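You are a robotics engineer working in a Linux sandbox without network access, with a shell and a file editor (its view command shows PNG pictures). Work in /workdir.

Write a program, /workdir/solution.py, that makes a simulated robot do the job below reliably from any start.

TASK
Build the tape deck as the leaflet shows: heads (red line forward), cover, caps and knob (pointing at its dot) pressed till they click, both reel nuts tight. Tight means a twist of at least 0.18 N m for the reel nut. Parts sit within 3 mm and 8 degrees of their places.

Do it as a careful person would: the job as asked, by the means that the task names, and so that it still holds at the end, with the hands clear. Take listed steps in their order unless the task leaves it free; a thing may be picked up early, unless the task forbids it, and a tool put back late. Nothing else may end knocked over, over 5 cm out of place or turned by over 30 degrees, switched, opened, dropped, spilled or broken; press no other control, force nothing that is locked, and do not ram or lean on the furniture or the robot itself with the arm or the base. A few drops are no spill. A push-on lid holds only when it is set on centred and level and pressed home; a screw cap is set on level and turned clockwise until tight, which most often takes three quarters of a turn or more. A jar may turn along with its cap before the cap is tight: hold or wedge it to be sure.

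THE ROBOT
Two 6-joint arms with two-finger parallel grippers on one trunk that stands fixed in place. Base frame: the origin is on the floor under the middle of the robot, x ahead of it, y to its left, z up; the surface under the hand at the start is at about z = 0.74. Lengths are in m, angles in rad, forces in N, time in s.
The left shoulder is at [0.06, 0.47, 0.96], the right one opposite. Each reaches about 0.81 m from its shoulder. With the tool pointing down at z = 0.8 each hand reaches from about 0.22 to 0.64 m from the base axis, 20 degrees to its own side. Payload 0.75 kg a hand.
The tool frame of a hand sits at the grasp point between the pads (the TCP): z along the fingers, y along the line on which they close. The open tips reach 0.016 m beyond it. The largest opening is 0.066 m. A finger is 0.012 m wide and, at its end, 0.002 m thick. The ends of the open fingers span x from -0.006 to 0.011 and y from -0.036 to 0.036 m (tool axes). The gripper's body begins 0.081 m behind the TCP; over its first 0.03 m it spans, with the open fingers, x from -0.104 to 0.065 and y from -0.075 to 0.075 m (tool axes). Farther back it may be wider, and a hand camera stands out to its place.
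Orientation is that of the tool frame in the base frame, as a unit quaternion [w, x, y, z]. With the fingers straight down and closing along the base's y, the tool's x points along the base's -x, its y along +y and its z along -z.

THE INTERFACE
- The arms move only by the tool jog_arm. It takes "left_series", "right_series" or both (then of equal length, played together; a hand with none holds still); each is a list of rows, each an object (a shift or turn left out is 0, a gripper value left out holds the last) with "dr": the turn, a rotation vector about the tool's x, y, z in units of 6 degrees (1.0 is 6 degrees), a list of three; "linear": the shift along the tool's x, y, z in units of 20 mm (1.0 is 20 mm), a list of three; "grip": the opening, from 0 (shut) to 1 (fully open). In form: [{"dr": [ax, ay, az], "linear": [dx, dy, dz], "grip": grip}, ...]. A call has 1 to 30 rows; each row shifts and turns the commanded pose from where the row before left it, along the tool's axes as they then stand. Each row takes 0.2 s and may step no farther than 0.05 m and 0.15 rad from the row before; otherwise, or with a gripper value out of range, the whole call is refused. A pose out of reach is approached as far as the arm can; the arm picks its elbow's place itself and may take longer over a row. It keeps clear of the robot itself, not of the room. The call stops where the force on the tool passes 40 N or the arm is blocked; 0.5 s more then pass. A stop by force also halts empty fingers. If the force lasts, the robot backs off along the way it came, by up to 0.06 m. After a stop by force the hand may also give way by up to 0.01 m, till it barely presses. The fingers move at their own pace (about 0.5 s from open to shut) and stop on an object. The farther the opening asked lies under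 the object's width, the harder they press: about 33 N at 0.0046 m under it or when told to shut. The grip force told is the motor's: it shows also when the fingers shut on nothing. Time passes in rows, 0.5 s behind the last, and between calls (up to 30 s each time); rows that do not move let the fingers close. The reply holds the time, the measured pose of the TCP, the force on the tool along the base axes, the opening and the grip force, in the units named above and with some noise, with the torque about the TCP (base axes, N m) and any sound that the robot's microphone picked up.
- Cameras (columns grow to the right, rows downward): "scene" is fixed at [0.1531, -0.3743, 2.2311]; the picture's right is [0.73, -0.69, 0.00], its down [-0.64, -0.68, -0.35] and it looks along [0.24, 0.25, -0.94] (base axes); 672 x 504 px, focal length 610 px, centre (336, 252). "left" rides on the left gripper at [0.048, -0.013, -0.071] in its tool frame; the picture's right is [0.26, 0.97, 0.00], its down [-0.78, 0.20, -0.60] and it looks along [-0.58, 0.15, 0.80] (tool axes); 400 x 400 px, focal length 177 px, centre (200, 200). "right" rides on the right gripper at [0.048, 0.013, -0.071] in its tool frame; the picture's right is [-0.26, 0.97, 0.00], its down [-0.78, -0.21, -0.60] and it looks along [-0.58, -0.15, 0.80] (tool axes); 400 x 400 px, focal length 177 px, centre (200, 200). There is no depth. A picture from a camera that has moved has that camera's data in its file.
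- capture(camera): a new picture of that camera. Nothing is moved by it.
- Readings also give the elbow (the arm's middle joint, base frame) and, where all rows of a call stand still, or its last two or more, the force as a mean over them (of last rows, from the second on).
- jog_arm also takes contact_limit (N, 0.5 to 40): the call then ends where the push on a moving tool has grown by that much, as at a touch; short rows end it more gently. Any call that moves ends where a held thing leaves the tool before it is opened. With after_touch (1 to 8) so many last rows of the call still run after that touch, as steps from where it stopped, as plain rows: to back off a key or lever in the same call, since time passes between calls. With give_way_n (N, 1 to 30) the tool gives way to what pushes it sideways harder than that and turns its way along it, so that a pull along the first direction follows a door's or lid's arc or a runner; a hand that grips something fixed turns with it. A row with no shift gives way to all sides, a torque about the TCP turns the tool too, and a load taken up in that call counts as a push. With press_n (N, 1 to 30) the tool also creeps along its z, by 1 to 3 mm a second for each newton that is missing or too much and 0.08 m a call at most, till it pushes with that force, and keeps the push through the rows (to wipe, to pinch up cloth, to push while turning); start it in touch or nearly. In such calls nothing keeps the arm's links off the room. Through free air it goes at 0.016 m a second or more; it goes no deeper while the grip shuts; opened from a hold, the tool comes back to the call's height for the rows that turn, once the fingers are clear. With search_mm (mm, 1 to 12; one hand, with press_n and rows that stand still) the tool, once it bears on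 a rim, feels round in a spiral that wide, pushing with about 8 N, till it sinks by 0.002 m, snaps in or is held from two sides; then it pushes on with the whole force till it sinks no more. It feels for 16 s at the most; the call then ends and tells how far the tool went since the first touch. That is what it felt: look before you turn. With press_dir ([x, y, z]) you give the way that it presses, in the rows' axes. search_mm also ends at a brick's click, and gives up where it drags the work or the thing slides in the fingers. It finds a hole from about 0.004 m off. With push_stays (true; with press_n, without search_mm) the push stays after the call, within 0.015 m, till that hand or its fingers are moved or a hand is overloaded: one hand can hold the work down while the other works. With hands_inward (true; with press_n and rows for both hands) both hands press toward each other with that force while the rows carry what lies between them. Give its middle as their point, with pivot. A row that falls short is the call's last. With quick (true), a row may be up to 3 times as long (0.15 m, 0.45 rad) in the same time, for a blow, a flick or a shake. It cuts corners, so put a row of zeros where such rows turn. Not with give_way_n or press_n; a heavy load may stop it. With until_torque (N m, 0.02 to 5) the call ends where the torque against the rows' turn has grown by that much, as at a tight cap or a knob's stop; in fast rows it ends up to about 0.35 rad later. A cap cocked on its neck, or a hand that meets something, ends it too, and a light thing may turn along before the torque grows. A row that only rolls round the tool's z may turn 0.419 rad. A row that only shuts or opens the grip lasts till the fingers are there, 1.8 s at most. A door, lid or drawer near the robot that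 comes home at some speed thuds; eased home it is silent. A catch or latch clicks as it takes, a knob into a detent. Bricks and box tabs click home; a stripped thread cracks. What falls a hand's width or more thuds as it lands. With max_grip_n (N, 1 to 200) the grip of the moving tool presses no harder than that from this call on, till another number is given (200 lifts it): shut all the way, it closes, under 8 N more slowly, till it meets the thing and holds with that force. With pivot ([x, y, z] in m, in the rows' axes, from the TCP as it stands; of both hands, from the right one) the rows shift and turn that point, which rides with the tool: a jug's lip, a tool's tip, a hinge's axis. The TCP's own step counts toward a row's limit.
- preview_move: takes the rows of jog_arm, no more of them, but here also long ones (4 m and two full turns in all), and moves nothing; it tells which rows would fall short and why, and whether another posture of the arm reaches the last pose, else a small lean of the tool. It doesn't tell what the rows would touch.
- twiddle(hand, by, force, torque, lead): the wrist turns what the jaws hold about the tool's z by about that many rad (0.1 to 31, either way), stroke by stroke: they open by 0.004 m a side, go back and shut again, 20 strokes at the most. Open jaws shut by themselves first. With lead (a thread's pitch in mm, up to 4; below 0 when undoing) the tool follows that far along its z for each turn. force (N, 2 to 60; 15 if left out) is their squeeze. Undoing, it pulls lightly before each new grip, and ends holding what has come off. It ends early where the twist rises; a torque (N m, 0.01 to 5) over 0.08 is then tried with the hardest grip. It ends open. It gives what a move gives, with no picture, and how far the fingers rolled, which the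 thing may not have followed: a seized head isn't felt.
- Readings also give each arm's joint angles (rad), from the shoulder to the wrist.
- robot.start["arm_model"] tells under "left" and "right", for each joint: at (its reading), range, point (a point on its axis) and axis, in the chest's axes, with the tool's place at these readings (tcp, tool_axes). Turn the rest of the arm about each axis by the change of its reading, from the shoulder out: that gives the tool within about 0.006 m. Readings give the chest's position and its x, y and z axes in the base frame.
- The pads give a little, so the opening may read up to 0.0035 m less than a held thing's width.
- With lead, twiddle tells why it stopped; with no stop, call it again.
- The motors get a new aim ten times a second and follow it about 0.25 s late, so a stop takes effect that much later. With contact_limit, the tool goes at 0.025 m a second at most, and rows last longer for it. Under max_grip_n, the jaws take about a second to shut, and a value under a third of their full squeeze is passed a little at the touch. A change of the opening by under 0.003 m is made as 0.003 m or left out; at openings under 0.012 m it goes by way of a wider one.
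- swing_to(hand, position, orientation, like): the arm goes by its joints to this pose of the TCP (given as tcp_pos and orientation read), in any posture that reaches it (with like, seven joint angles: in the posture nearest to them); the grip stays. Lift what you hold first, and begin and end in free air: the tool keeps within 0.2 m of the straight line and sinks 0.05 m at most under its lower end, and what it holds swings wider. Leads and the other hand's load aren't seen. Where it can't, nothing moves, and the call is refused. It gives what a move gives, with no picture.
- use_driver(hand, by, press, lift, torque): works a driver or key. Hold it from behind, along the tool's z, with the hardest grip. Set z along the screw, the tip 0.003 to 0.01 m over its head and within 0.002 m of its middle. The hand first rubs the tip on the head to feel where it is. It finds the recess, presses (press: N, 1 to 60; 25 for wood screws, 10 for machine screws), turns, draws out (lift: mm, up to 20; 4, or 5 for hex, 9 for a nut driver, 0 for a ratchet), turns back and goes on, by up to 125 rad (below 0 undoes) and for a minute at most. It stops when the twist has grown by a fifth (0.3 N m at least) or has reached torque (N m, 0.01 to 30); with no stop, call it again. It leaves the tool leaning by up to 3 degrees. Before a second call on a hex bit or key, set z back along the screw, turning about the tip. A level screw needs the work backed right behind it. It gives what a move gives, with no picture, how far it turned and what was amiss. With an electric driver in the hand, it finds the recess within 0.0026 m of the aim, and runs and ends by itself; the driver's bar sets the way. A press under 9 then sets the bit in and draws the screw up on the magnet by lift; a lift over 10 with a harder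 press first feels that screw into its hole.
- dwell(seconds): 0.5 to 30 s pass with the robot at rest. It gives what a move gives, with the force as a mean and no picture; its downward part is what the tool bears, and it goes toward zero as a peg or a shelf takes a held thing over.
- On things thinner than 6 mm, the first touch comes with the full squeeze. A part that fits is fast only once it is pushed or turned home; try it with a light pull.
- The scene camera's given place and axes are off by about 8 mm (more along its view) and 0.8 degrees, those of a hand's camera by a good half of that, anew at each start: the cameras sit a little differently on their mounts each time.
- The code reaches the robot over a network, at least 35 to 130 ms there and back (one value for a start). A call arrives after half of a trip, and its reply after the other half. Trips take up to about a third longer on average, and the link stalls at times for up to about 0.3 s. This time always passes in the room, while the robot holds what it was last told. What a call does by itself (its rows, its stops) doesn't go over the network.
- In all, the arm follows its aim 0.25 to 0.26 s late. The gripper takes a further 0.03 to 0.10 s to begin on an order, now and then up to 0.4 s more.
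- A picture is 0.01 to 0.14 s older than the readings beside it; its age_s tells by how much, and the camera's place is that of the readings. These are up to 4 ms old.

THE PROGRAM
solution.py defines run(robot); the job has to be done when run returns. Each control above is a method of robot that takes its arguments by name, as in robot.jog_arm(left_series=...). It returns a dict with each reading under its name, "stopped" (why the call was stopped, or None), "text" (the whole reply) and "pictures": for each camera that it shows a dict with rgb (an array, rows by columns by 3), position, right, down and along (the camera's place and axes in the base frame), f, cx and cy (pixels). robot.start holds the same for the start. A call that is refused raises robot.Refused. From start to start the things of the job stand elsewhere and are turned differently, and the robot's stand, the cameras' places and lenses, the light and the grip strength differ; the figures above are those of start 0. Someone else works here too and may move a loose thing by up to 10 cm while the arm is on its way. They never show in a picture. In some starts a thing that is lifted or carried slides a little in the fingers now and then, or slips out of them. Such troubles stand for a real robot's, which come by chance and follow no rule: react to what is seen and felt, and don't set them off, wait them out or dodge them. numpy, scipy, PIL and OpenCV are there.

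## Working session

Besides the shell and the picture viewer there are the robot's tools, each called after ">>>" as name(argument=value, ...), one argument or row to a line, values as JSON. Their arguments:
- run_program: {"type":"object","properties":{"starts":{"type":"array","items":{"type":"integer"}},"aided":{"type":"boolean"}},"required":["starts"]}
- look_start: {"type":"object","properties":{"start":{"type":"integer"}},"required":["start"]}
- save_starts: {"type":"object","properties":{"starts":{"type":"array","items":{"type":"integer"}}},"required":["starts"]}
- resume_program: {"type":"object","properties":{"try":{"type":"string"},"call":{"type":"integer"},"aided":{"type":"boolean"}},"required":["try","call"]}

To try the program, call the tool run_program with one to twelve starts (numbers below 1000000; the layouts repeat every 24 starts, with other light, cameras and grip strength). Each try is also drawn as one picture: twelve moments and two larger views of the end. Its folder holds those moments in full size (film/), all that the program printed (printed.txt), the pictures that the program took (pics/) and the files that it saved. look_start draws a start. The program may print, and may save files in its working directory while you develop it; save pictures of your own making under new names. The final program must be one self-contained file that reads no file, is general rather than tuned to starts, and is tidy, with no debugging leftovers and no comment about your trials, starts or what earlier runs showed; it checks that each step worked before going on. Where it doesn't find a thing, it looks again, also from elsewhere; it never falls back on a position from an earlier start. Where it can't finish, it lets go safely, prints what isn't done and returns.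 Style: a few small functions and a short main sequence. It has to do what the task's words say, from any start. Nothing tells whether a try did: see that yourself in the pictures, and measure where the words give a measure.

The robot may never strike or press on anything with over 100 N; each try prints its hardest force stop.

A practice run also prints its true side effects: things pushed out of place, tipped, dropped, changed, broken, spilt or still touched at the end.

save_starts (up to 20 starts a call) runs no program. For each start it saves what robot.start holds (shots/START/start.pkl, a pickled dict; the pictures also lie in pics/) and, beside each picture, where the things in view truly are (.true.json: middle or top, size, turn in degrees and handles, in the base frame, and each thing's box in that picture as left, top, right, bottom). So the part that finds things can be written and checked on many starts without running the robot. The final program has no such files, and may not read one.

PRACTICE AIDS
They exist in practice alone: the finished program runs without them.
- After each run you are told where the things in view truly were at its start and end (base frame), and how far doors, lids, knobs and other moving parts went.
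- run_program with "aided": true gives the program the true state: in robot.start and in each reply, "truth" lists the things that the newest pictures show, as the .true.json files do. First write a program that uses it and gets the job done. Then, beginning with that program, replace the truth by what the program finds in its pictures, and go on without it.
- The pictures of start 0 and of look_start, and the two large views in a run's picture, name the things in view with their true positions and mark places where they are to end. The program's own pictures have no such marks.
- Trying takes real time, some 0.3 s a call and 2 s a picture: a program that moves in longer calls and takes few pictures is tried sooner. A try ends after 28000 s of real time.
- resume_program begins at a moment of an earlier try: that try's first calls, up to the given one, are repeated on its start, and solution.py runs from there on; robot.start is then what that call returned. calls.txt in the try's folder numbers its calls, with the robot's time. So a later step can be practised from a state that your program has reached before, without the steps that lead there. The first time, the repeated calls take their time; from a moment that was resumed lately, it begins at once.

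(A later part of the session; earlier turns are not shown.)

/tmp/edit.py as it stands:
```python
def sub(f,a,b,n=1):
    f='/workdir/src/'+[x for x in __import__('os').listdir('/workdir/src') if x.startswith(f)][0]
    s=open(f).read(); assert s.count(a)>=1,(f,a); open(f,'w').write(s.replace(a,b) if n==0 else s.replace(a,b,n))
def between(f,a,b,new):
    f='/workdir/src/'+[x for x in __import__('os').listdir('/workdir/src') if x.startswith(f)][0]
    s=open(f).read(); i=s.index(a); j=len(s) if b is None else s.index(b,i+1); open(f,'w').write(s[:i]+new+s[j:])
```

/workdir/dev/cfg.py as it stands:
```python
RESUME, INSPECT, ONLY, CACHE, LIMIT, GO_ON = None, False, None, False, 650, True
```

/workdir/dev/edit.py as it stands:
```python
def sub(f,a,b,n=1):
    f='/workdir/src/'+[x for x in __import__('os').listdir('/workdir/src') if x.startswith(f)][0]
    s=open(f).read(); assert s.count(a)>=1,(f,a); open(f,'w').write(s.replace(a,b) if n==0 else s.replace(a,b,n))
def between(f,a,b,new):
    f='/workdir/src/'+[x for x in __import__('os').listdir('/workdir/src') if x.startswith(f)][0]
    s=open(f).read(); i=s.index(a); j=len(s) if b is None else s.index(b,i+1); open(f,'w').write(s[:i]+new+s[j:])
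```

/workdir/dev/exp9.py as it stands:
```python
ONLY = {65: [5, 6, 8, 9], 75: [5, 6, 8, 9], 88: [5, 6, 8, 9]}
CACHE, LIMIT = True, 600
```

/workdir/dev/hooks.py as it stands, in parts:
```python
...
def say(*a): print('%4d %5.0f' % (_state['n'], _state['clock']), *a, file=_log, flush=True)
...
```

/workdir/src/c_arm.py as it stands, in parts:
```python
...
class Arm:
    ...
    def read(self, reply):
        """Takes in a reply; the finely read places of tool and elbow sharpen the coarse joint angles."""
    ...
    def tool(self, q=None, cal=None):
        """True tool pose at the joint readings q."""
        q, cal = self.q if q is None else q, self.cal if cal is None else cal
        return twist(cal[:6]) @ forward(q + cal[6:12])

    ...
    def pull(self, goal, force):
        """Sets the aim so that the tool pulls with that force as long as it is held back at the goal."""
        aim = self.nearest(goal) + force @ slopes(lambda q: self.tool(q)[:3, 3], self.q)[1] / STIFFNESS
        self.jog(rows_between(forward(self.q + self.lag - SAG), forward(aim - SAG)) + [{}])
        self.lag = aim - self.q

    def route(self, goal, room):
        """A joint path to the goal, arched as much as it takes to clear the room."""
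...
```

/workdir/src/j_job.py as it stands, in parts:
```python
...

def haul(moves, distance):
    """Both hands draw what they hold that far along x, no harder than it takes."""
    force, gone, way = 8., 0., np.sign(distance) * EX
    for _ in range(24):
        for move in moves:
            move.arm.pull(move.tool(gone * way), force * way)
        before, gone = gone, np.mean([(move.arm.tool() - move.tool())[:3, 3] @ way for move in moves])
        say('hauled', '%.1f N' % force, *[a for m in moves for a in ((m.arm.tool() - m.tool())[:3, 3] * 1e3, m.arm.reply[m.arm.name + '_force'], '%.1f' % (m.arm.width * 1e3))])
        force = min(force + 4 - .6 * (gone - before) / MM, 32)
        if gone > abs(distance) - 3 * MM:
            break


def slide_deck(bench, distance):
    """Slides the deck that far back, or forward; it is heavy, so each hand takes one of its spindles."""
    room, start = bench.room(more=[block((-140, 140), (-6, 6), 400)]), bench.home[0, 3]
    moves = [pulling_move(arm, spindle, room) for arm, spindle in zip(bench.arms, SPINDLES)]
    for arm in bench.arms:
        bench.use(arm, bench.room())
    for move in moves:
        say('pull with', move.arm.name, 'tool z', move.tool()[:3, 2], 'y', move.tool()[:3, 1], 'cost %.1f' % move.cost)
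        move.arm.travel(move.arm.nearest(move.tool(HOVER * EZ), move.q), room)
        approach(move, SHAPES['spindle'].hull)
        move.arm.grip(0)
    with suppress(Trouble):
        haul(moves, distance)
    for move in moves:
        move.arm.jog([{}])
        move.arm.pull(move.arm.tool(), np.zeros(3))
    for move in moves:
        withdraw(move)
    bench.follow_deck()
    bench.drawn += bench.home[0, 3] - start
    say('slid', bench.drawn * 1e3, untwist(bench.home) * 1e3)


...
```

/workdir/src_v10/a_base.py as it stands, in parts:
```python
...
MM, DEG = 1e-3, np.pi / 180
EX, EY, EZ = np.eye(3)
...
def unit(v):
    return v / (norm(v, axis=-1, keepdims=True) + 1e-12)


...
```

```bash
cd /workdir && grep -E "=====|haul|pull with|slid|TROUBLE|drag|move |FAILED" runs/033_start65/dev.txt | cut -c1-190 | head -90
```

```text
   2     6 ===== 5 spacer
   9    22 move left tool z [-0.01 -0.26 -0.97] x [-0.03 -0.97  0.26] way [0. 0. 1.] cost 0.6
  35    69 ===== 6 spacer
  41    81 move left tool z [ 0. -0. -1.] x [-0.21  0.98 -0.  ] way [0. 0. 1.] cost 3.0
  69   135 move right tool z [-0.  0. -1.] x [ 0.14 -0.99 -0.  ] way [0. 0. 1.] cost 0.2
  94   192 ===== 8 guide roller
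 102   207 pull with left tool z [-0.   -0.61 -0.79] y [-1.  0.  0.] cost 0.5
 111   222 pull with right tool z [ 0.    0.26 -0.97] y [ 1. -0.  0.] cost 0.1
 121   237 hauled 8.0 N [0.52 0.55 0.19] [4.7, 1.1, 0.1] 7.8 [-0.07 -1.59 -1.82] [4.4, -0.3, -2.2] 7.8
 123   239 hauled 12.1 N [0.22 0.59 0.38] [5.8, 0.2, -0.8] 7.8 [-0.16 -1.59 -1.66] [7.2, -0.4, -2.3] 7.8
 125   240 hauled 16.0 N [0.1  0.67 0.4 ] [7.9, -0.3, 0.5] 7.8 [-0.24 -1.6  -1.61] [11.4, 1.0, 0.8] 7.8
 127   242 hauled 20.0 N [0.06 0.74 0.49] [13.4, -2.4, 0.9] 7.8 [-0.3  -1.59 -1.53] [13.8, 1.7, 0.7] 7.8
 129   244 hauled 23.9 N [0.01 0.86 0.5 ] [14.1, -1.5, -0.2] 7.8 [-0.22 -1.51 -1.23] [17.2, 3.1, 0.8] 7.8
 131   246 hauled 27.9 N [-0.08  0.82  0.58] [15.8, -1.5, 0.5] 7.8 [-0.36 -1.48 -1.16] [21.1, 3.3, 0.8] 7.8
 133   248 hauled 31.9 N [-0.25  0.79  0.82] [17.9, -0.7, 0.0] 7.8 [-0.61 -1.44 -0.96] [20.7, 2.5, -0.6] 7.8
 135   250 hauled 32.0 N [-0.53  0.78  0.93] [17.7, -2.1, -0.1] 7.8 [-0.62 -1.41 -0.92] [20.4, 2.0, 0.2] 7.8
 137   252 hauled 32.0 N [-0.56  0.8   1.01] [19.1, -2.1, -0.3] 7.8 [-0.65 -1.43 -0.9 ] [20.1, 2.8, -0.6] 7.8
 139   254 hauled 32.0 N [-0.56  0.8   1.01] [18.7, -2.4, -0.6] 7.8 [-0.67 -1.42 -0.9 ] [19.8, 2.9, -0.2] 7.8
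 141   256 hauled 32.0 N [-0.58  0.79  1.02] [19.4, -2.0, 0.9] 7.8 [-0.51 -1.23 -1.14] [20.2, 2.6, 0.0] 7.8
 143   258 hauled 32.0 N [-0.59  0.77  1.03] [19.3, -2.6, 0.0] 7.8 [-0.56 -1.26 -1.09] [21.4, 2.9, 0.4] 7.8
 145   260 hauled 32.0 N [-0.57  0.79  1.09] [19.0, -1.0, 0.1] 7.8 [-0.58 -1.23 -1.08] [21.6, 3.1, -0.2] 7.8
 147   262 hauled 32.0 N [-0.44  0.96  1.06] [20.2, -2.9, 0.7] 7.8 [-0.59 -1.24 -1.17] [24.7, 5.6, -0.1] 7.8
 149   264 hauled 32.0 N [-0.44  0.96  1.06] [18.9, -2.3, 0.1] 7.8 [-0.72 -1.38 -1.  ] [25.6, 5.9, 0.5] 7.8
 151   265 hauled 32.0 N [-0.44  0.96  1.06] [18.6, -2.4, 1.2] 7.8 [-0.74 -1.37 -1.  ] [25.4, 5.3, 0.4] 7.8
 153   267 hauled 32.0 N [-0.35  0.76  0.82] [19.3, -1.8, 1.5] 7.8 [-0.74 -1.37 -1.  ] [25.9, 5.0, 0.8] 7.8
 155   269 hauled 32.0 N [-0.49  0.8   0.85] [18.9, -2.4, 1.1] 7.8 [-0.82 -1.36 -1.07] [25.5, 5.7, 0.0] 7.8
 157   271 hauled 32.0 N [-0.49  0.8   0.85] [20.0, -2.3, 0.7] 7.8 [-0.82 -1.36 -1.07] [24.6, 5.3, 0.4] 7.8
 159   273 hauled 32.0 N [-0.49  0.8   0.85] [20.4, -2.4, 0.3] 7.8 [-0.79 -1.34 -1.06] [24.8, 5.6, -0.1] 7.8
 161   275 hauled 32.0 N [-0.49  0.8   0.85] [19.9, -2.2, 1.2] 7.8 [-0.79 -1.34 -1.06] [25.4, 4.3, -0.1] 7.8
 163   277 hauled 32.0 N [-0.47  0.79  0.86] [19.5, -1.9, -0.1] 7.8 [-0.77 -1.32 -1.11] [24.4, 5.0, -0.1] 7.8
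 165   279 hauled 32.0 N [-0.48  0.76  0.87] [19.3, -2.5, 1.0] 7.8 [-0.77 -1.32 -1.11] [24.9, 4.7, -0.6] 7.8
 167   281 hauled 32.0 N [-0.48  0.76  0.87] [20.2, -3.0, 1.2] 7.8 [-0.77 -1.32 -1.11] [24.1, 4.0, 0.0] 7.8
 179   296 slid 0.0 [0. 0. 0. 0. 0. 0.]
 188   310 pull with left tool z [-0.   -0.61 -0.79] y [-1.  0.  0.] cost 0.5
 198   327 pull with right tool z [ 0.    0.26 -0.97] y [ 1. -0.  0.] cost 0.1
 209   343 hauled 8.0 N [ 0.03  0.73 -0.71] [5.5, -3.9, -0.7] 7.8 [-0.05 -2.76 -2.48] [4.3, -1.6, 4.5] 7.8
 211   345 hauled 12.0 N [ 0.02  0.43 -0.85] [8.4, -4.0, -4.1] 7.8 [-0.39 -2.55 -2.51] [6.8, -1.4, 3.6] 7.8
 213   347 hauled 15.9 N [-0.15  0.55 -0.83] [13.8, -5.3, 0.9] 7.8 [-0.37 -2.53 -2.49] [9.6, 0.1, 2.2] 7.8
 215   349 hauled 19.8 N [-0.37  0.78 -0.52] [13.9, -4.2, 0.0] 7.8 [-0.6  -2.68 -2.11] [9.3, -0.9, 0.1] 7.8
 217   351 hauled 23.7 N [-0.74  0.61 -0.23] [19.7, -6.7, 0.0] 7.8 [-0.68 -2.67 -2.05] [15.8, 0.8, -0.3] 7.8
 219   353 hauled 27.6 N [-0.67  0.93 -0.12] [20.9, -6.0, -0.3] 7.8 [-0.88 -2.64 -2.1 ] [20.6, 2.3, 1.1] 7.8
 221   355 hauled 31.5 N [-0.75  1.   -0.12] [25.5, -7.1, -1.3] 7.8 [-0.87 -2.7  -2.  ] [23.9, 2.6, 0.8] 7.8
 223   356 hauled 32.0 N [-0.82  0.98 -0.04] [25.8, -7.7, 0.4] 7.8 [-0.89 -2.65 -2.06] [24.8, 4.0, 0.9] 7.8
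 225   358 hauled 32.0 N [-0.82  0.98 -0.04] [25.9, -8.8, -0.1] 7.8 [-0.92 -2.67 -2.09] [24.0, 4.3, -1.4] 7.8
 227   360 hauled 32.0 N [-0.89  0.97 -0.05] [26.3, -7.8, 0.0] 7.8 [-0.94 -2.55 -2.14] [24.5, 4.4, -0.4] 7.8
 229   362 hauled 32.0 N [-0.92  0.99 -0.09] [25.8, -9.4, 0.7] 7.8 [-0.98 -2.57 -2.17] [24.6, 4.3, -0.2] 7.8
 231   364 hauled 32.0 N [-1.06  1.01 -0.05] [25.6, -6.8, 0.1] 7.8 [-1.29 -2.61 -2.09] [23.6, 4.4, 0.7] 7.8
 233   366 hauled 32.0 N [-1.06  1.01 -0.05] [25.0, -7.6, 0.1] 7.8 [-1.27 -2.56 -2.16] [23.8, 3.7, -0.1] 7.8
 235   368 hauled 32.0 N [-1.22  0.99 -0.07] [25.3, -7.5, 0.5] 7.8 [-1.24 -2.83 -2.07] [24.7, 4.2, -0.5] 7.8
 237   370 hauled 32.0 N [-1.22  0.99 -0.07] [26.2, -8.1, 0.4] 7.8 [-1.22 -2.84 -2.08] [24.4, 4.0, 0.0] 7.8
 239   372 hauled 32.0 N [-1.22  0.99 -0.07] [24.9, -7.1, -0.3] 7.8 [-1.24 -2.85 -2.11] [24.0, 3.6, -0.3] 7.8
 241   374 hauled 32.0 N [-1.29  0.98 -0.08] [24.8, -7.8, -0.7] 7.8 [-1.24 -2.85 -2.11] [23.4, 4.1, -0.4] 7.8
 243   376 hauled 32.0 N [-1.29  0.98 -0.08] [25.7, -7.1, -0.5] 7.8 [-1.31 -2.84 -2.12] [23.5, 3.5, 0.0] 7.8
 245   377 hauled 32.0 N [-1.29  0.98 -0.08] [25.5, -7.1, 0.5] 7.8 [-1.33 -2.83 -2.15] [24.1, 4.1, -0.7] 7.8
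 247   379 hauled 32.0 N [-1.37  0.97 -0.09] [25.7, -7.3, -0.5] 7.8 [-1.28 -2.79 -2.2 ] [24.0, 3.4, -1.2] 7.8
 249   381 hauled 32.0 N [-1.37  0.97 -0.09] [25.4, -7.1, -0.7] 7.8 [-1.35 -2.79 -2.21] [22.7, 3.0, -0.1] 7.8
 251   383 hauled 32.0 N [-1.4   0.99 -0.1 ] [25.4, -8.0, -1.0] 7.8 [-1.35 -2.79 -2.21] [22.7, 3.0, 0.1] 7.8
 253   385 hauled 32.0 N [-1.47  0.98 -0.11] [24.3, -7.1, 0.6] 7.8 [-1.48 -2.62 -2.13] [22.2, 3.2, 0.5] 7.8
 255   387 hauled 32.0 N [-1.49  1.08 -0.12] [27.9, -9.0, -0.4] 7.8 [-1.5  -2.58 -2.12] [22.2, 2.4, -0.2] 7.8
 267   403 slid 0.0 [0. 0. 0. 0. 0. 0.]
 275   416 pull with left tool z [-0.   -0.61 -0.79] y [-1.  0.  0.] cost 0.5
 284   431 pull with right tool z [ 0.    0.26 -0.97] y [ 1. -0.  0.] cost 0.1
 296   450 hauled 8.0 N [-0.46  1.16  0.9 ] [2.2, 3.3, 1.5] 7.8 [-1.01 -1.47 -2.  ] [4.1, -1.6, -1.1] 7.8
 298   452 hauled 11.6 N [-0.84  1.16  0.98] [4.7, 1.2, 5.1] 7.8 [-0.79 -1.65 -2.13] [7.5, -1.4, 0.8] 7.8
 300   454 hauled 15.5 N [-0.91  1.23  1.05] [7.4, -0.4, 2.4] 7.8 [-1.03 -1.78 -1.9 ] [8.4, -1.0, 2.0] 7.8
 302   455 hauled 19.4 N [-0.98  1.29  1.03] [11.8, -0.4, 2.1] 7.8 [-1.24 -1.58 -1.75] [11.6, 0.0, 0.9] 7.8
 304   457 hauled 23.3 N [-1.1   1.31  1.15] [13.3, -1.2, 1.8] 7.8 [-1.36 -1.53 -1.75] [16.5, 2.1, 1.3] 7.8
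 306   459 hauled 27.3 N [-1.19  1.71  1.12] [17.0, -1.5, 2.4] 7.8 [-1.43 -1.54 -1.69] [20.4, 1.2, 1.4] 7.8
 308   461 hauled 31.2 N [-1.26  1.82  1.26] [19.0, -3.3, 0.0] 7.8 [-1.62 -1.49 -1.6 ] [20.5, 0.5, 0.0] 7.8
 310   463 hauled 32.0 N [-1.34  1.76  1.33] [20.6, -2.9, 0.9] 7.8 [-1.66 -1.47 -1.57] [21.2, 2.5, -0.7] 7.8
 312   465 hauled 32.0 N [-1.42  1.75  1.32] [20.9, -2.9, 1.4] 7.8 [-1.76 -1.44 -1.57] [21.2, 2.2, 0.0] 7.8
 314   467 hauled 32.0 N [-1.45  1.78  1.28] [20.6, -3.5, 2.3] 7.8 [-1.75 -1.43 -1.6 ] [21.9, 2.7, 0.7] 7.8
 316   469 hauled 32.0 N [-1.46  1.79  1.3 ] [20.9, -3.4, 1.7] 7.8 [-1.63 -1.77 -1.52] [23.1, 2.5, 0.0] 7.8
 318   471 hauled 32.0 N [-1.46  1.79  1.3 ] [21.3, -2.8, 1.3] 7.8 [-1.67 -1.72 -1.51] [22.5, 3.6, -0.5] 7.8
 320   472 hauled 32.0 N [-1.46  1.79  1.3 ] [20.9, -2.9, 1.6] 7.8 [-1.58 -1.8  -1.32] [23.3, 3.0, -0.2] 7.8
 322   474 hauled 32.0 N [-1.46  1.72  1.31] [21.8, -3.1, 0.9] 7.8 [-1.58 -1.8  -1.32] [23.7, 2.4, 0.1] 7.8
 324   476 hauled 32.0 N [-1.47  1.66  1.27] [20.6, -2.1, 1.5] 7.8 [-1.58 -1.8  -1.32] [23.5, 2.8, -0.2] 7.8
 326   478 hauled 32.0 N [-1.59  1.56  1.32] [21.1, -2.9, 1.9] 7.8 [-1.57 -1.84 -1.33] [22.4, 2.3, 0.3] 7.8
 328   480 hauled 32.0 N [-1.62  1.59  1.28] [20.2, -2.7, 1.2] 7.8 [-1.57 -1.84 -1.33] [22.3, 3.0, -1.0] 7.8
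 330   482 hauled 32.0 N [-1.62  1.59  1.28] [20.1, -3.2, 0.7] 7.8 [-1.57 -1.84 -1.33] [22.8, 2.9, 0.1] 7.8
 332   484 hauled 32.0 N [-1.57  1.62  1.39] [17.7, 0.3, -0.3] 7.8 [-1.56 -1.83 -1.25] [23.3, 2.4, -1.0] 7.8
 334   486 hauled 32.0 N [-1.57  1.62  1.39] [16.5, -1.5, 0.3] 7.8 [-1.63 -1.82 -1.26] [23.1, 3.8, -0.4] 7.8
 336   488 hauled 32.0 N [-1.53  1.6   1.31] [18.6, -1.3, 0.5] 7.8 [-1.64 -1.83 -1.34] [22.5, 2.8, 0.2] 7.8
 338   490 hauled 32.0 N [-1.57  1.62  1.34] [18.3, -2.1, 0.3] 7.8 [-1.64 -1.83 -1.34] [23.5, 2.8, -0.3] 7.8
 340   492 hauled 32.0 N [-1.57  1.62  1.34] [17.5, -1.3, 0.4] 7.8 [-1.64 -1.83 -1.34] [22.6, 3.7, -0.3] 7.8
 342   494 hauled 32.0 N [-1.67  1.36  1.26] [17.8, -1.5, 0.7] 7.8 [-1.67 -1.85 -1.38] [22.0, 2.7, -0.3] 7.8
 354   509 slid 0.0 [0. 0. 0. 0. 0. 0.]
 363   523 pull with left tool z [-0.   -0.61 -0.79] y [-1.  0.  0.] cost 0.5
 371   536 pull with right tool z [ 0.    0.26 -0.97] y [ 1. -0.  0.] cost 0.1
 379   548 hauled 8.0 N [-0.66  0.71 -1.35] [3.9, -0.4, 1.0] 7.8 [-0.91 -1.06  0.22] [2.7, -0.7, 7.2] 7.8
```

```bash
cd /workdir && grep -E "=====|haul|pull with|slid|TROUBLE|drag|move |FAILED" runs/033_start75/dev.txt | cut -c1-150 | awk '/hauled/{n++; if(n%4) next} {print}' | head -90
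```

```text
   2     6 ===== 5 spacer
   9    24 move left tool z [ 0. -0. -1.] x [-1.    0.09 -0.  ] way [0. 0. 1.] cost 0.3
  36    75 ===== 6 spacer
  42    88 move right tool z [ 0.14  0.69 -0.71] x [-0.14 -0.69 -0.71] way [0. 0. 1.] cost 4.1
  59   113 TROUBLE the fingers did not close on it properly
  70   138 move left tool z [-0. -0. -1.] x [ 0.65  0.76 -0.  ] way [0. 0. 1.] cost 3.6
  97   186 move right tool z [-0. -0. -1.] x [ 0.98  0.18 -0.  ] way [0. 0. 1.] cost 1.1
 125   252 ===== 8 guide roller
 133   269 pull with left tool z [-0.   -0.5  -0.87] y [-1.  0.  0.] cost 0.5
 143   286 pull with right tool z [ 0.    0.13 -0.99] y [ 1. -0.  0.] cost 0.1
 159   311 hauled 20.0 N [-0.19 -0.57  0.97] [18.3, -7.4, 1.1] 8.0 [-0.04 -0.38  0.39] [14.5, 3.4, -0.1] 8.0
 167   319 hauled 32.0 N [-0.72 -0.48  1.31] [22.7, -6.3, -0.2] 8.0 [-0.26 -0.56  0.65] [23.3, 3.8, -0.4] 8.0
 175   327 hauled 32.0 N [-0.81 -0.49  1.33] [23.6, -7.9, 0.5] 8.0 [-0.44 -0.54  0.63] [26.9, 6.2, -0.1] 8.0
 183   335 hauled 32.0 N [-0.89 -0.53  1.4 ] [23.5, -7.3, 0.3] 8.0 [-0.48 -0.53  0.65] [25.1, 5.9, 0.1] 8.0
 191   343 hauled 32.0 N [-1.04 -0.45  1.39] [24.2, -7.4, -0.6] 8.0 [-0.51 -0.52  0.34] [25.5, 5.3, -0.2] 8.0
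 199   350 hauled 32.0 N [-1.39 -0.49  1.37] [26.1, -10.0, 0.0] 8.0 [-0.89 -0.51  0.22] [24.0, 4.0, 0.9] 8.0
 212   367 slid 0.0 [0. 0. 0. 0. 0. 0.]
 221   385 pull with left tool z [-0.   -0.5  -0.87] y [-1.  0.  0.] cost 0.5
 231   402 pull with right tool z [ 0.    0.13 -0.99] y [ 1. -0.  0.] cost 0.1
 247   426 hauled 19.7 N [-0.8   1.15 -2.06] [12.6, -2.8, -4.6] 8.0 [-0.99  0.03  0.23] [14.0, 3.5, 2.1] 8.0
 255   434 hauled 32.0 N [-1.31  1.59 -1.65] [26.5, -9.4, 0.2] 8.0 [-1.12 -0.02  0.35] [21.0, 3.8, 0.2] 7.6
 263   442 hauled 32.0 N [-2.8   1.66 -1.62] [19.3, -4.1, 0.3] 8.0 [-2.44  0.13  0.4 ] [25.0, 5.8, 1.1] 8.0
 271   449 hauled 32.0 N [-2.84  1.53 -1.75] [20.4, -3.6, -0.4] 8.0 [-2.45  0.07  0.34] [25.9, 5.3, 0.1] 8.0
 279   457 hauled 32.0 N [-2.95  1.56 -1.72] [21.1, -4.2, 0.4] 8.0 [-2.29 -0.07  0.31] [25.9, 5.5, 0.0] 8.0
 287   465 hauled 32.0 N [-2.98  1.65 -1.67] [22.7, -7.4, 0.5] 8.0 [-2.43 -0.21  0.54] [25.6, 5.1, 0.2] 8.0
 300   482 slid 1.7756905816188606 [ 1.78  0.19 -0.   -0.    0.   -0.97]
 308   498 pull with left tool z [-0.   -0.5  -0.87] y [-1.  0.  0.] cost 0.4
 319   517 pull with right tool z [ 0.    0.13 -0.99] y [ 1. -0.  0.] cost 0.1
 335   538 hauled 19.6 N [-0.93 -0.29 -1.32] [15.4, -8.0, -1.4] 7.6 [-0.71 -1.14 -0.09] [13.5, 1.6, 3.0] 8.0
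 343   546 hauled 32.0 N [-2.36  0.48 -0.84] [28.3, -12.5, 0.2] 8.0 [-1.71 -0.93  0.28] [21.3, 2.5, 0.0] 8.0
 351   554 hauled 32.0 N [-2.97  0.69 -0.74] [26.9, -12.3, -0.3] 8.0 [-2.18 -0.89  0.26] [23.7, 3.9, 1.1] 8.0
 359   562 hauled 32.0 N [-3.93  0.85 -0.81] [28.2, -12.3, 0.2] 8.0 [-2.69 -0.7   0.3 ] [24.6, 4.7, 0.6] 8.0
 367   570 hauled 32.0 N [-4.68  0.94 -0.98] [27.6, -12.0, -0.2] 8.0 [-3.35 -0.47  0.34] [24.8, 4.5, -0.1] 8.0
 375   578 hauled 32.0 N [-5.39  1.05 -0.98] [25.2, -10.4, -0.4] 8.0 [-4.3  -0.65  0.41] [23.1, 4.7, 0.9] 8.0
 388   595 slid 5.8375052090793735 [ 5.84 -0.77 -0.01 -0.01  0.01 -6.54]
 396   614 pull with left tool z [-0.   -0.5  -0.87] y [-1.  0.  0.] cost 0.3
 407   632 pull with right tool z [ 0.    0.13 -0.99] y [ 1. -0.  0.] cost 0.1
 425   656 hauled 19.9 N [-0.5   0.73 -1.91] [13.2, -4.4, -4.1] 8.0 [-0.45 -1.86 -2.17] [14.4, 1.9, -0.3] 8.0
 433   664 hauled 32.0 N [-1.07  0.9  -1.54] [24.2, -8.1, -0.5] 8.0 [-0.69 -1.99 -2.01] [23.3, 3.5, 1.2] 8.0
 441   672 hauled 32.0 N [-1.4   1.02 -1.55] [24.6, -8.0, -0.1] 8.0 [-0.99 -1.87 -1.92] [22.8, 3.7, 0.1] 8.0
 449   680 hauled 32.0 N [-1.6   1.2  -1.58] [25.3, -8.0, -0.1] 8.0 [-1.24 -1.87 -1.95] [23.1, 4.3, -0.2] 8.0
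 457   688 hauled 32.0 N [-1.78  1.21 -1.62] [24.1, -7.5, 1.0] 8.0 [-1.31 -1.9  -1.98] [22.9, 3.2, 0.2] 8.0
 465   696 hauled 32.0 N [-2.01  1.12 -1.57] [24.3, -6.8, 0.1] 8.0 [-1.44 -1.84 -1.93] [21.8, 3.1, 0.6] 8.0
 478   712 slid 5.8375052090793735 [ 5.84 -0.77 -0.01 -0.01  0.01 -6.54]
 486   730 pull with left tool z [-0.   -0.5  -0.87] y [-1.  0.  0.] cost 0.3
 497   748 pull with right tool z [ 0.    0.13 -0.99] y [ 1. -0.  0.] cost 0.1
 514   770 hauled 19.3 N [-1.33  0.03 -0.95] [15.1, -5.4, -0.2] 8.0 [-1.15 -0.51  0.3 ] [13.3, 3.4, 3.9] 8.0
 522   778 hauled 32.0 N [-2.13  0.11 -0.37] [20.3, -5.1, 0.1] 8.0 [-1.63 -0.54  0.73] [23.7, 5.1, -0.8] 7.6
 530   786 hauled 32.0 N [-2.15  0.08 -0.45] [20.6, -6.0, 0.2] 8.0 [-1.81 -0.86  0.71] [23.9, 5.2, 0.0] 7.6
 538   794 hauled 32.0 N [-2.18  0.08 -0.45] [20.8, -7.2, -0.5] 8.0 [-1.85 -0.84  0.57] [24.4, 5.6, -0.3] 7.6
 546   802 hauled 32.0 N [-2.29  0.1  -0.48] [25.8, -10.1, 0.3] 8.0 [-1.93 -0.71  0.65] [23.7, 5.5, 0.1] 7.6
 554   810 hauled 32.0 N [-2.47  0.27 -0.34] [25.3, -9.3, -0.2] 8.0 [-1.93 -0.8   0.57] [24.3, 4.3, -0.2] 7.6
 566   826 slid 5.8375052090793735 [ 5.84 -0.77 -0.01 -0.01  0.01 -6.54]
 574   845 pull with left tool z [-0.   -0.5  -0.87] y [-1.  0.  0.] cost 0.3
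 578   853 FAILED dev time limit
 579   854 ===== 9 guide roller
 588   876 pull with left tool z [-0.   -0.5  -0.87] y [-1.  0.  0.] cost 0.3
 598   893 pull with right tool z [ 0.    0.13 -0.99] y [ 1. -0.  0.] cost 0.1
 616   917 hauled 19.0 N [-1.83  0.67 -1.31] [14.2, -2.1, 2.3] 8.0 [-1.53 -1.31 -2.77] [16.4, 4.4, 0.0] 8.0
 624   925 hauled 32.0 N [-2.4   1.   -0.96] [21.0, -3.2, 0.0] 8.0 [-2.06 -1.58 -2.26] [24.7, 3.5, 0.8] 7.6
 632   933 hauled 32.0 N [-2.63  0.92 -0.92] [20.9, -4.6, -0.2] 8.0 [-2.12 -1.57 -2.31] [25.0, 3.8, -0.3] 8.0
 640   941 hauled 32.0 N [-2.73  0.94 -0.83] [21.2, -5.4, -0.3] 8.0 [-2.31 -1.56 -2.4 ] [24.3, 4.6, 0.3] 8.0
 648   949 hauled 32.0 N [-2.86  0.96 -0.86] [20.0, -4.2, 0.1] 8.0 [-2.42 -1.53 -2.42] [24.4, 5.4, 0.3] 8.0
 656   957 hauled 32.0 N [-2.94  0.95 -0.88] [20.2, -3.5, -0.3] 8.0 [-2.41 -1.53 -2.42] [23.6, 3.8, -0.1] 8.0
 668   974 slid 5.8375052090793735 [ 5.84 -0.77 -0.01 -0.01  0.01 -6.54]
 676   992 pull with left tool z [-0.   -0.5  -0.87] y [-1.  0.  0.] cost 0.3
 687  1011 pull with right tool z [ 0.    0.13 -0.99] y [ 1. -0.  0.] cost 0.1
 705  1035 hauled 18.7 N [-2.4   0.16 -1.01] [12.7, -4.4, -2.7] 8.0 [-2.19  0.07 -0.55] [12.6, 1.6, 0.4] 8.0
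 713  1043 hauled 32.0 N [-2.93  0.54 -0.27] [17.9, -4.2, 0.3] 8.0 [-2.54 -0.14 -0.41] [25.7, 4.8, 0.1] 7.6
 721  1051 hauled 32.0 N [-3.27  0.45 -0.1 ] [22.9, -8.1, -0.3] 8.0 [-2.67 -0.21 -0.23] [24.4, 4.5, -0.4] 7.6
 729  1059 hauled 32.0 N [-3.28  0.38 -0.09] [20.2, -4.4, -0.2] 8.0 [-2.73 -0.2  -0.49] [24.3, 4.8, 0.8] 8.0
 737  1067 hauled 32.0 N [-3.35  0.37 -0.1 ] [20.7, -3.5, 0.0] 8.0 [-2.7  -0.16 -0.45] [24.1, 4.9, 0.4] 8.0
 745  1075 hauled 32.0 N [-3.35  0.37 -0.09] [20.3, -5.0, -0.5] 8.0 [-2.86 -0.28 -0.43] [24.2, 3.7, 0.8] 8.0
 758  1092 slid 8.663109316606905 [ 8.66 -0.71 -0.01 -0.01  0.02 -6.83]
 766  1112 pull with left tool z [-0.   -0.5  -0.87] y [-1.  0.  0.] cost 0.3
 777  1130 pull with right tool z [ 0.    0.13 -0.99] y [ 1. -0.  0.] cost 0.1
 795  1155 hauled 20.0 N [-0.06 -0.55 -0.16] [16.5, -6.6, 0.1] 7.6 [-0.03  0.14  0.05] [14.9, 4.2, -0.3] 8.0
 803  1163 hauled 32.0 N [-1.88 -0.07 -0.07] [25.9, -9.4, 0.3] 8.0 [-1.75  0.2   0.26] [21.5, 3.4, -0.6] 8.0
 811  1171 hauled 32.0 N [-2.54 -0.22  0.07] [27.6, -11.6, 0.3] 8.0 [-2.29  0.31  0.17] [24.2, 5.4, 1.5] 8.0
 819  1179 hauled 32.0 N [-3.31  0.02 -0.08] [26.0, -10.7, -0.1] 8.0 [-2.91  0.3   0.45] [25.5, 5.9, -0.3] 8.0
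 827  1187 hauled 32.0 N [-3.67 -0.1  -0.11] [25.7, -10.5, 0.9] 8.0 [-3.65  0.25  0.32] [26.1, 5.8, 0.7] 8.0
 835  1194 hauled 32.0 N [-4.65  0.11  0.09] [27.9, -12.7, -0.7] 8.0 [-4.09  0.13  0.42] [26.7, 7.0, -0.4] 8.0
 847  1211 slid 12.885609414860564 [12.89 -1.27 -0.01 -0.01  0.01 -6.18]
 853  1224 move right tool z [ 0.26 -0.   -0.97] x [-0.97  0.   -0.26] way [0. 0. 1.] cost 1.7
```

```bash
cd /workdir && cat > /tmp/e1.py <<'EOF'
exec(open('/workdir/dev/edit.py').read())
between('j_', 'def haul(', 'def slide_deck(', '''def haul(moves, distance):
    """Both hands draw what they hold that far along x, a little upwards too, and no harder than it takes."""
    way, gone, stride = np.sign(distance) * EX, 0., 0.
    slope = unit(way + .25 * EZ)
    forces = np.array([12 * slope] * 2)
    for _ in range(30):
        for move, force in zip(moves, forces):
            felt = move.arm.pull(move.tool(gone * way), force)
            force += .6 * (felt + norm(felt) * slope) + min(4 - .8 * stride / MM, 33 - norm(felt)) * slope
        stride = np.mean([(move.arm.tool() - move.tool())[:3, 3] @ way for move in moves]) - gone
        gone += stride
        say('hauled', norm(forces, axis=1), *[a for m in moves for a in ((m.arm.tool() - m.tool())[:3, 3] * 1e3, m.arm.reply[m.arm.name + '_force'], '%.1f' % (m.arm.width * 1e3))])
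        if gone > abs(distance) - 3 * MM:
            break


''')
sub('c_', '''        """Sets the aim so that the tool pulls with that force as long as it is held back at the goal."""''', '''        """Sets the aim so that the tool, held back at the goal, pulls with about that force; returns what it feels."""''')
sub('c_', '''        self.lag = aim - self.q
''', '''        self.lag = aim - self.q
        return np.array(self.reply[self.name + '_force'])
''')
EOF
python3 /tmp/e1.py; sed -i 's/LIMIT = True, 600/LIMIT = True, 450/' dev/exp9.py; sed -i 's/65: \[5, 6, 8, 9\], 75: \[5, 6, 8, 9\]/65: [5, 6, 8, 9], 75: [5, 8]/' dev/exp9.py; ./build.sh dev/hooks.py dev/cfg.py dev/exp8.py dev/exp9.py
```

```text
2201 solution.py
```

>>> run_program(
  starts=[65],
)

```text
start 65: the program ran to its end; ended at 1102 s after 706 calls; force stops 0; side effects: none; picture: runs/034_start65/film.png
truly, at the start (base frame, m): reel table middle [0.634, 0.353, 0.748], turned 153.0 degrees; full reel middle [0.583, 0.24, 0.782], turned -136.0 degrees; reel table middle [0.29, -0.308, 0.748], turned 108.0 degrees; empty reel middle [0.579, -0.343, 0.782], turned -63.0 degrees; roller spacer middle [0.397, 0.367, 0.745], turned 43.0 degrees; roller spacer middle [0.28, -0.077, 0.745], turned -41.0 degrees; roller spacer middle [0.333, 0.398, 0.745], turned -53.0 degrees; pinch roller middle [0.307, -0.388, 0.747], turned -12.0 degrees; reel nut middle [0.411, -0.445, 0.761], turned -151.0 degrees; reel nut middle [0.457, -0.505, 0.749], turned -50.0 degrees; roller cap middle [0.354, -0.282, 0.758], turned 46.0 degrees; roller cap middle [0.356, -0.324, 0.758], turned -129.0 degrees; roller cap middle [0.328, -0.514, 0.746], turned 39.0 degrees; erase head middle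 [0.524, 0.155, 0.75], turned 97.0 degrees; record head middle [0.492, 0.403, 0.75], turned -155.0 degrees; play head middle [0.495, 0.252, 0.75], turned 85.0 degrees
truly, at the end (base frame, m): reel table middle [0.634, 0.353, 0.748], turned 153.0 degrees; full reel middle [0.583, 0.24, 0.782], turned -136.0 degrees; reel table middle [0.29, -0.308, 0.748], turned 108.0 degrees; empty reel middle [0.579, -0.343, 0.782], turned -63.0 degrees; roller spacer middle [0.403, -0.187, 0.82], turned 68.0 degrees; guide roller middle [0.641, -0.086, 0.747], turned 104.0 degrees; roller spacer middle [0.402, 0.088, 0.82], turned -81.0 degrees; guide roller middle [0.557, -0.425, 0.747], turned 36.0 degrees; roller spacer middle [0.333, 0.398, 0.745], turned -53.0 degrees; pinch roller middle [0.307, -0.388, 0.747], turned -12.0 degrees; reel nut middle [0.411, -0.445, 0.761], turned -151.0 degrees; reel nut middle [0.457, -0.505, 0.749], turned -50.0 degrees; roller cap middle [0.354, -0.282, 0.758], turned 46.0 degrees; roller cap middle [0.356, -0.324, 0.758], turned -129.0 degrees; roller cap middle [0.328, -0.514, 0.746], turned 39.0 degrees; erase head middle [0.524, 0.155, 0.75], turned 97.0 degrees
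FAILED 8 dev time limit
FAILED 9 dev time limit
```

```bash
cd /workdir && grep -E "=====|haul|pull with|slid|TROUBLE|drag|move |FAILED" runs/034_start65/dev.txt | cut -c1-160 | awk '/hauled/{n++; if(n>22 && n%4) next} {print}' | head -80
```

```text
   2     6 ===== 5 spacer
   9    22 move left tool z [-0.   -0.26 -0.97] x [-0.02 -0.97  0.26] way [0. 0. 1.] cost 0.6
  34    71 ===== 6 spacer
  40    82 move left tool z [ 0.  0. -1.] x [-0.26 -0.97 -0.  ] way [0. 0. 1.] cost 3.0
  65   128 move right tool z [-0. -0. -1.] x [ 0.08  1.   -0.  ] way [0. 0. 1.] cost 0.2
  95   188 ===== 8 guide roller
 103   203 pull with left tool z [-0.   -0.61 -0.79] y [-1.  0.  0.] cost 0.5
 114   220 pull with right tool z [ 0.    0.26 -0.97] y [ 1. -0.  0.] cost 0.1
 122   233 hauled [16.78 17.3 ] [ 0.24  1.91 -2.69] [8.7, -3.2, -5.3] 7.8 [-0.14 -0.59  0.96] [8.8, 1.5, 3.1] 7.8
 124   235 hauled [21.02 21.55] [ 0.06  1.98 -2.51] [10.4, -0.4, -4.5] 7.8 [-0.42 -0.52  1.05] [10.8, 1.0, -1.2] 7.8
 126   237 hauled [25.06 25.28] [-0.09  2.06 -2.31] [12.6, -1.5, -4.4] 7.8 [-0.61 -0.52  1.11] [13.3, 0.9, -5.8] 7.8
 128   238 hauled [29.22 29.48] [-0.13  2.18 -2.26] [20.2, -3.1, -2.0] 7.8 [-0.68 -0.51  1.19] [19.8, 3.3, -5.1] 7.8
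 130   240 hauled [33.43 33.43] [-0.14  2.18 -2.2 ] [19.6, -2.0, -5.9] 7.8 [-0.74 -0.49  1.26] [19.4, 0.8, -5.9] 7.8
 132   242 hauled [37.22 37.39] [-1.27  2.44 -2.2 ] [21.0, 1.2, -4.2] 7.8 [-1.83 -0.51  1.19] [16.8, -0.6, -3.1] 7.8
 134   244 hauled [40.47 40.52] [-2.64  2.45 -2.33] [26.3, -0.8, -2.9] 7.8 [-2.98 -0.56  1.42] [22.7, 0.7, -5.8] 7.8
 148   263 slid 3.73756544946674 [ 3.74  0.4  -0.   -0.    0.   -0.67]
 157   278 pull with left tool z [-0.   -0.61 -0.79] y [-1.  0.  0.] cost 0.5
 164   290 pull with right tool z [ 0.    0.13 -0.99] y [ 1. -0.  0.] cost 0.1
 176   308 hauled [16.73 16.66] [-0.12  0.67  0.26] [7.0, -1.2, 1.8] 7.8 [-0.48 -0.42  1.15] [7.0, 2.2, -4.9] 7.8
 178   310 hauled [20.54 20.61] [-0.34  0.64  0.38] [9.7, -0.3, -1.6] 7.8 [-0.59 -0.29  1.35] [11.5, 0.4, 0.5] 7.8
 180   312 hauled [24.53 24.64] [-0.32  0.77  0.45] [13.7, -2.2, -4.7] 7.8 [-0.82 -0.26  1.46] [13.7, 1.8, -3.5] 7.8
 182   314 hauled [28.57 28.52] [-0.55  0.79  0.54] [13.7, -1.2, -5.8] 7.8 [-0.89 -0.17  1.55] [15.2, -0.2, -3.9] 7.8
 184   316 hauled [32.8  32.61] [-0.6   0.84  0.6 ] [20.2, -3.1, -4.6] 7.8 [-1.   -0.19  1.53] [19.2, 1.9, -3.1] 7.8
 186   318 hauled [37.02 36.6 ] [-0.69  0.92  0.63] [21.9, -2.6, -5.4] 7.8 [-1.12 -0.22  1.65] [20.4, 1.1, -5.6] 7.8
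 188   320 hauled [40.89 40.54] [-2.53  1.05  0.67] [23.8, 0.3, -4.7] 7.8 [-2.3  -0.36  1.67] [21.4, 0.4, -4.7] 7.8
 202   339 slid 6.197745188069993 [ 6.2   0.06 -0.   -0.    0.   -2.51]
 210   353 pull with left tool z [-0.   -0.61 -0.79] y [-1.  0.  0.] cost 0.5
 216   363 pull with right tool z [ 0.    0.13 -0.99] y [ 1. -0.  0.] cost 0.1
 224   376 hauled [16.8 17.7] [ 0.33  0.   -1.06] [9.9, -4.2, -4.4] 7.8 [-0.19  0.22  0.58] [12.0, 4.7, 2.3] 7.8
 226   378 hauled [22.35 22.12] [-0.11  0.1  -0.64] [12.9, -4.6, -7.6] 7.8 [-0.36  0.28  0.76] [9.2, -0.3, -7.6] 7.8
 228   379 hauled [26.49 26.14] [-0.44  0.14 -0.48] [16.9, -2.8, -4.2] 7.8 [-0.36  0.19  0.83] [13.9, 2.1, -4.7] 7.8
 230   381 hauled [30.62 30.24] [-0.47  0.13 -0.46] [22.0, -2.6, -3.5] 7.8 [-0.44  0.2   0.86] [17.4, 2.2, -4.2] 7.8
 232   383 hauled [34.41 34.37] [-0.52  0.18 -0.4 ] [21.0, 0.3, -5.7] 7.8 [-0.55  0.18  0.91] [21.3, 1.7, -4.1] 7.8
 234   385 hauled [38.21 39.1 ] [-0.8   0.4  -0.41] [21.5, 0.2, -5.6] 7.8 [-1.06  0.55  0.96] [26.2, 2.9, -1.2] 7.8
 247   403 slid 6.197745188069993 [ 6.2   0.06 -0.   -0.    0.   -2.51]
 255   417 pull with left tool z [-0.   -0.61 -0.79] y [-1.  0.  0.] cost 0.5
 261   427 pull with right tool z [ 0.    0.13 -0.99] y [ 1. -0.  0.] cost 0.1
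 271   443 hauled [16.58 16.92] [-0.78  0.15 -1.51] [5.4, -1.9, 1.0] 7.8 [-1.19 -0.2  -0.75] [9.8, 2.6, 1.6] 7.8
 273   445 hauled [19.86 20.49] [-1.01  0.18 -1.24] [10.2, -1.1, -3.5] 7.8 [-1.18 -0.39 -0.68] [11.4, 1.8, -1.2] 7.8
 277   448 hauled [28.7  28.86] [-1.48  0.42 -1.17] [16.8, -1.6, -6.3] 7.8 [-1.37 -0.17 -0.02] [18.1, 3.2, -3.3] 7.8
 285   456 hauled [42.8  42.54] [-4.91  0.74 -1.08] [29.3, -3.9, -4.2] 7.8 [-6.88 -0.45  0.14] [24.9, 1.6, -4.9] 7.8
 298   474 slid 13.638029480851467 [13.64 -0.19 -0.   -0.    0.   -4.25]
 308   498 pull with left tool z [-0.   -0.5  -0.87] y [-1.  0.  0.] cost 0.3
 315   510 pull with right tool z [ 0.    0.13 -0.99] y [ 1. -0.  0.] cost 0.1
 332   535 hauled [29.52 29.28] [-0.45  0.05  1.23] [19.3, -2.6, -1.7] 7.8 [-0.77 -0.53 -0.13] [19.0, 2.1, -4.0] 7.8
 351   558 slid 16.483547992748814 [16.48 -0.29 -0.   -0.    0.   -3.92]
 361   581 pull with left tool z [-0.   -0.5  -0.87] y [-1.  0.  0.] cost 0.3
 370   596 pull with right tool z [ 0.    0.13 -0.99] y [ 1. -0.  0.] cost 0.1
 381   615 hauled [16.82 16.8 ] [0.   0.77 0.38] [5.0, 2.6, 1.1] 7.8 [-0.1  -1.16 -2.4 ] [10.7, 3.9, -0.2] 7.8
 389   622 hauled [32.81 33.81] [-0.62  1.03  1.02] [15.3, -2.5, -7.7] 7.8 [-0.79 -0.99 -1.83] [22.9, 3.7, 0.2] 7.8
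 404   638 FAILED dev time limit
 406   640 ===== 9 guide roller
 418   668 pull with left tool z [-0.   -0.5  -0.87] y [-1.  0.  0.] cost 0.3
 424   678 pull with right tool z [ 0.    0.13 -0.99] y [ 1. -0.  0.] cost 0.1
 438   701 hauled [18.28 16.98] [-2.94 -0.52 -0.51] [3.5, 2.0, 4.1] 7.8 [-3.53 -0.27 -1.89] [2.0, -0.8, -3.7] 7.8
 446   709 hauled [32.64 31.01] [-4.04 -0.46 -0.06] [19.8, -4.3, -2.5] 7.8 [-4.26  0.05 -1.81] [14.7, 0.5, -8.6] 7.8
 465   732 slid 23.043866448610416 [23.04 -0.4  -0.   -0.    0.   -4.26]
 475   755 pull with left tool z [-0.   -0.5  -0.87] y [-1.  0.  0.] cost 0.3
 485   771 pull with right tool z [ 0.    0.13 -0.99] y [ 1. -0.  0.] cost 0.1
 495   789 hauled [16.65 16.58] [-0.27  0.26 -0.85] [8.2, -3.5, -3.8] 7.8 [-0.45 -0.68  0.11] [5.0, -1.2, 1.4] 7.8
 503   796 hauled [33.72 33.03] [-0.81  0.5  -0.61] [21.4, -1.5, -4.4] 7.8 [-1.01 -0.92  0.15] [17.5, 1.3, -6.5] 7.8
 519   817 slid 23.043866448610416 [23.04 -0.4  -0.   -0.    0.   -4.26]
 529   839 pull with left tool z [-0.   -0.5  -0.87] y [-1.  0.  0.] cost 0.3
 536   852 pull with right tool z [ 0.    0.13 -0.99] y [ 1. -0.  0.] cost 0.1
 551   874 hauled [24.31 24.75] [-0.94  2.09 -1.53] [9.3, 0.5, -1.9] 7.8 [-1.06 -0.97 -1.79] [15.1, 1.4, -3.7] 7.8
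 559   882 hauled [40.15 40.52] [-2.82  2.72 -1.14] [21.1, -0.1, -3.4] 7.8 [-3.45 -0.98 -1.14] [23.2, 0.8, -6.2] 7.8
 575   902 slid 27.886313545644192 [27.89 -0.71 -0.   -0.    0.   -2.78]
 584   918 pull with left tool z [-0.   -0.5  -0.87] y [-1.  0.  0.] cost 0.3
 590   928 pull with right tool z [ 0.    0.13 -0.99] y [ 1. -0.  0.] cost 0.1
 605   948 hauled [25.64 24.97] [-0.29  1.84 -1.09] [16.2, -2.9, 2.8] 7.8 [-0.17 -0.18  0.28] [14.6, 2.9, 0.9] 7.8
 613   956 hauled [41.32 40.64] [-1.61  2.18 -1.05] [23.2, -0.3, -6.7] 7.8 [-3.47 -0.19  0.97] [18.3, -1.7, -5.9] 7.8
 627   974 slid 31.045224882132427 [31.05 -0.35 -0.   -0.    0.   -2.85]
 635   992 pull with left tool z [-0.   -0.5  -0.87] y [-1.  0.  0.] cost 0.3
 646  1009 pull with right tool z [ 0.    0.13 -0.99] y [ 1. -0.  0.] cost 0.1
 661  1029 hauled [29.57 29.05] [-0.61  0.46 -1.12] [18.3, -3.2, -5.8] 7.8 [-0.62 -0.31  0.97] [18.7, 3.0, -2.1] 7.8
 679  1052 slid 31.045224882132427 [31.05 -0.35 -0.   -0.    0.   -2.85]
 688  1068 pull with left tool z [-0.   -0.5  -0.87] y [-1.  0.  0.] cost 0.3
 696  1081 pull with right tool z [ 0.    0.13 -0.99] y [ 1. -0.  0.] cost 0.1
 701  1090 FAILED dev time limit
```

```bash
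cd /workdir && awk '$1>=130 && $1<=139' runs/034_start65/jog.txt | cut -c1-420; awk '$1>=284 && $1<=288' runs/034_start65/jog.txt | cut -c1-420
```

```text
130 240.4 r pull 2   q [ 547  840 1017  225 1160 1947] tip [ 57.23 -78.66   9.51] w 7.8 F [19.4, 0.8, -5.9] T [0.02, -0.27, -0.14] G 33.4 | right joints allow a turn about the tool's z of: [1.047, -4.887]
131 241.4 l pull 2   q [ -583   977   887  -628  1025 -1867] tip [56.56 78.26  7.16] w 7.8 F [21.0, 1.2, -4.2] T [0.1, -0.4, 0.3] G 32.9 | left joints allow a turn about the tool's z of: [4.887, -1.047]
132 242.3 r pull 2   q [ 547  840 1017  227 1165 1947] tip [ 56.06 -78.68   9.43] w 7.8 F [16.8, -0.6, -3.1] T [0.12, -0.55, -0.16] G 33.4 | right joints allow a turn about the tool's z of: [1.047, -4.887]
133 243.3 l pull 2   q [ -583   975   893  -632  1026 -1864] tip [55.12 78.25  7.05] w 7.8 F [26.3, -0.8, -2.9] T [0.13, -0.36, 0.18] G 33.0 | left joints allow a turn about the tool's z of: [4.887, -1.047]
134 244.2 r pull 2   q [ 547  839 1017  228 1170 1946] tip [ 54.83 -78.76   9.65] w 7.8 F [22.7, 0.7, -5.8] T [0.05, -0.49, -0.18] G 33.1 | right joints allow a turn about the tool's z of: [1.047, -4.887]
135 245.2 l pull 2  stopped in row 2 (left hand): the arm was blocked; the commanded pose is now the measured one q [ -584   973   898  -634  1023 -1859] tip [54.17 77.81  6.82] w 7.8 F [0.8, -1.8, -1.6] T [0.0, -0.09, 0.02] G 33.2 | left joints allow a turn about the tool's z of: [4.887, -1.047] / stops so far: 1 / stopped in row 2 (left hand): the arm was blocked; the commanded pose is now the measured one
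136 246.0 l slide_deck 1   q [ -584   973   898  -634  1023 -1859] tip [54.17 77.81  6.82] w 7.8 F [0.8, -1.5, 1.8] T [0.1, -0.11, 0.0] G 33.5 | left joints allow a turn about the tool's z of: [4.887, -1.047] / stops so far: 1
137 246.9 l pull 2   q [ -584   973   898  -634  1023 -1861] tip [54.17 77.74  6.84] w 7.8 F [0.3, -2.5, -3.1] T [-0.14, -0.23, 0.04] G 33.0 | left joints allow a turn about the tool's z of: [4.887, -1.047] / stops so far: 1
138 247.7 r slide_deck 1   q [ 549  838 1020  225 1170 1947] tip [ 53.94 -78.79   9.11] w 7.8 F [0.5, -0.2, 1.9] T [-0.04, -0.11, 0.01] G 32.4 | right joints allow a turn about the tool's z of: [1.047, -4.887] / stops so far: 1
139 248.8 r pull 3   q [ 549  839 1020  225 1168 1947] tip [ 54.2  -78.8    8.93] w 7.8 F [-22.6, -1.3, 3.8] T [-0.02, 0.19, 0.12] G 33.1 | right joints allow a turn about the tool's z of: [1.047, -4.887] / stops so far: 1
284 455.5 l pull 2   q [ -592   940   961  -653   989 -1841] tip [52.87 76.47  8.38] w 7.8 F [29.3, -3.9, -4.2] T [0.15, -0.36, 0.19] G 32.8 | left joints allow a turn about the tool's z of: [4.887, -1.222] / stops so far: 3
285 456.4 r pull 2   q [ 594  862  960  110 1261 2046] tip [ 50.85 -79.42   8.24] w 7.8 F [24.9, 1.6, -4.9] T [-0.12, -0.49, -0.14] G 33.1 | right joints allow a turn about the tool's z of: [0.873, -5.061] / stops so far: 3
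286 457.4 l pull 2  stopped in row 2 (left hand): the arm was blocked; the commanded pose is now the measured one q [ -595   935   972  -657   987 -1834] tip [50.2  75.75  8.21] w 7.8 F [1.4, -2.9, -3.9] T [0.09, -0.17, 0.11] G 33.2 | left joints allow a turn about the tool's z of: [4.887, -1.222] / stops so far: 4 / stopped in row 2 (left hand): the arm was blocked; the commanded pose is now the measured one
287 458.2 l slide_deck 1   q [ -595   935   972  -657   987 -1834] tip [50.26 75.78  8.19] w 7.8 F [-0.5, -0.5, -2.7] T [-0.05, -0.13, 0.1] G 32.9 | left joints allow a turn about the tool's z of: [4.887, -1.222] / stops so far: 4
288 459.1 l pull 2   q [ -595   935   972  -657   987 -1834] tip [50.26 75.78  8.19] w 7.8 F [1.1, -2.2, -5.1] T [-0.01, -0.2, 0.09] G 32.9 | left joints allow a turn about the tool's z of: [4.887, -1.222] / stops so far: 4
```

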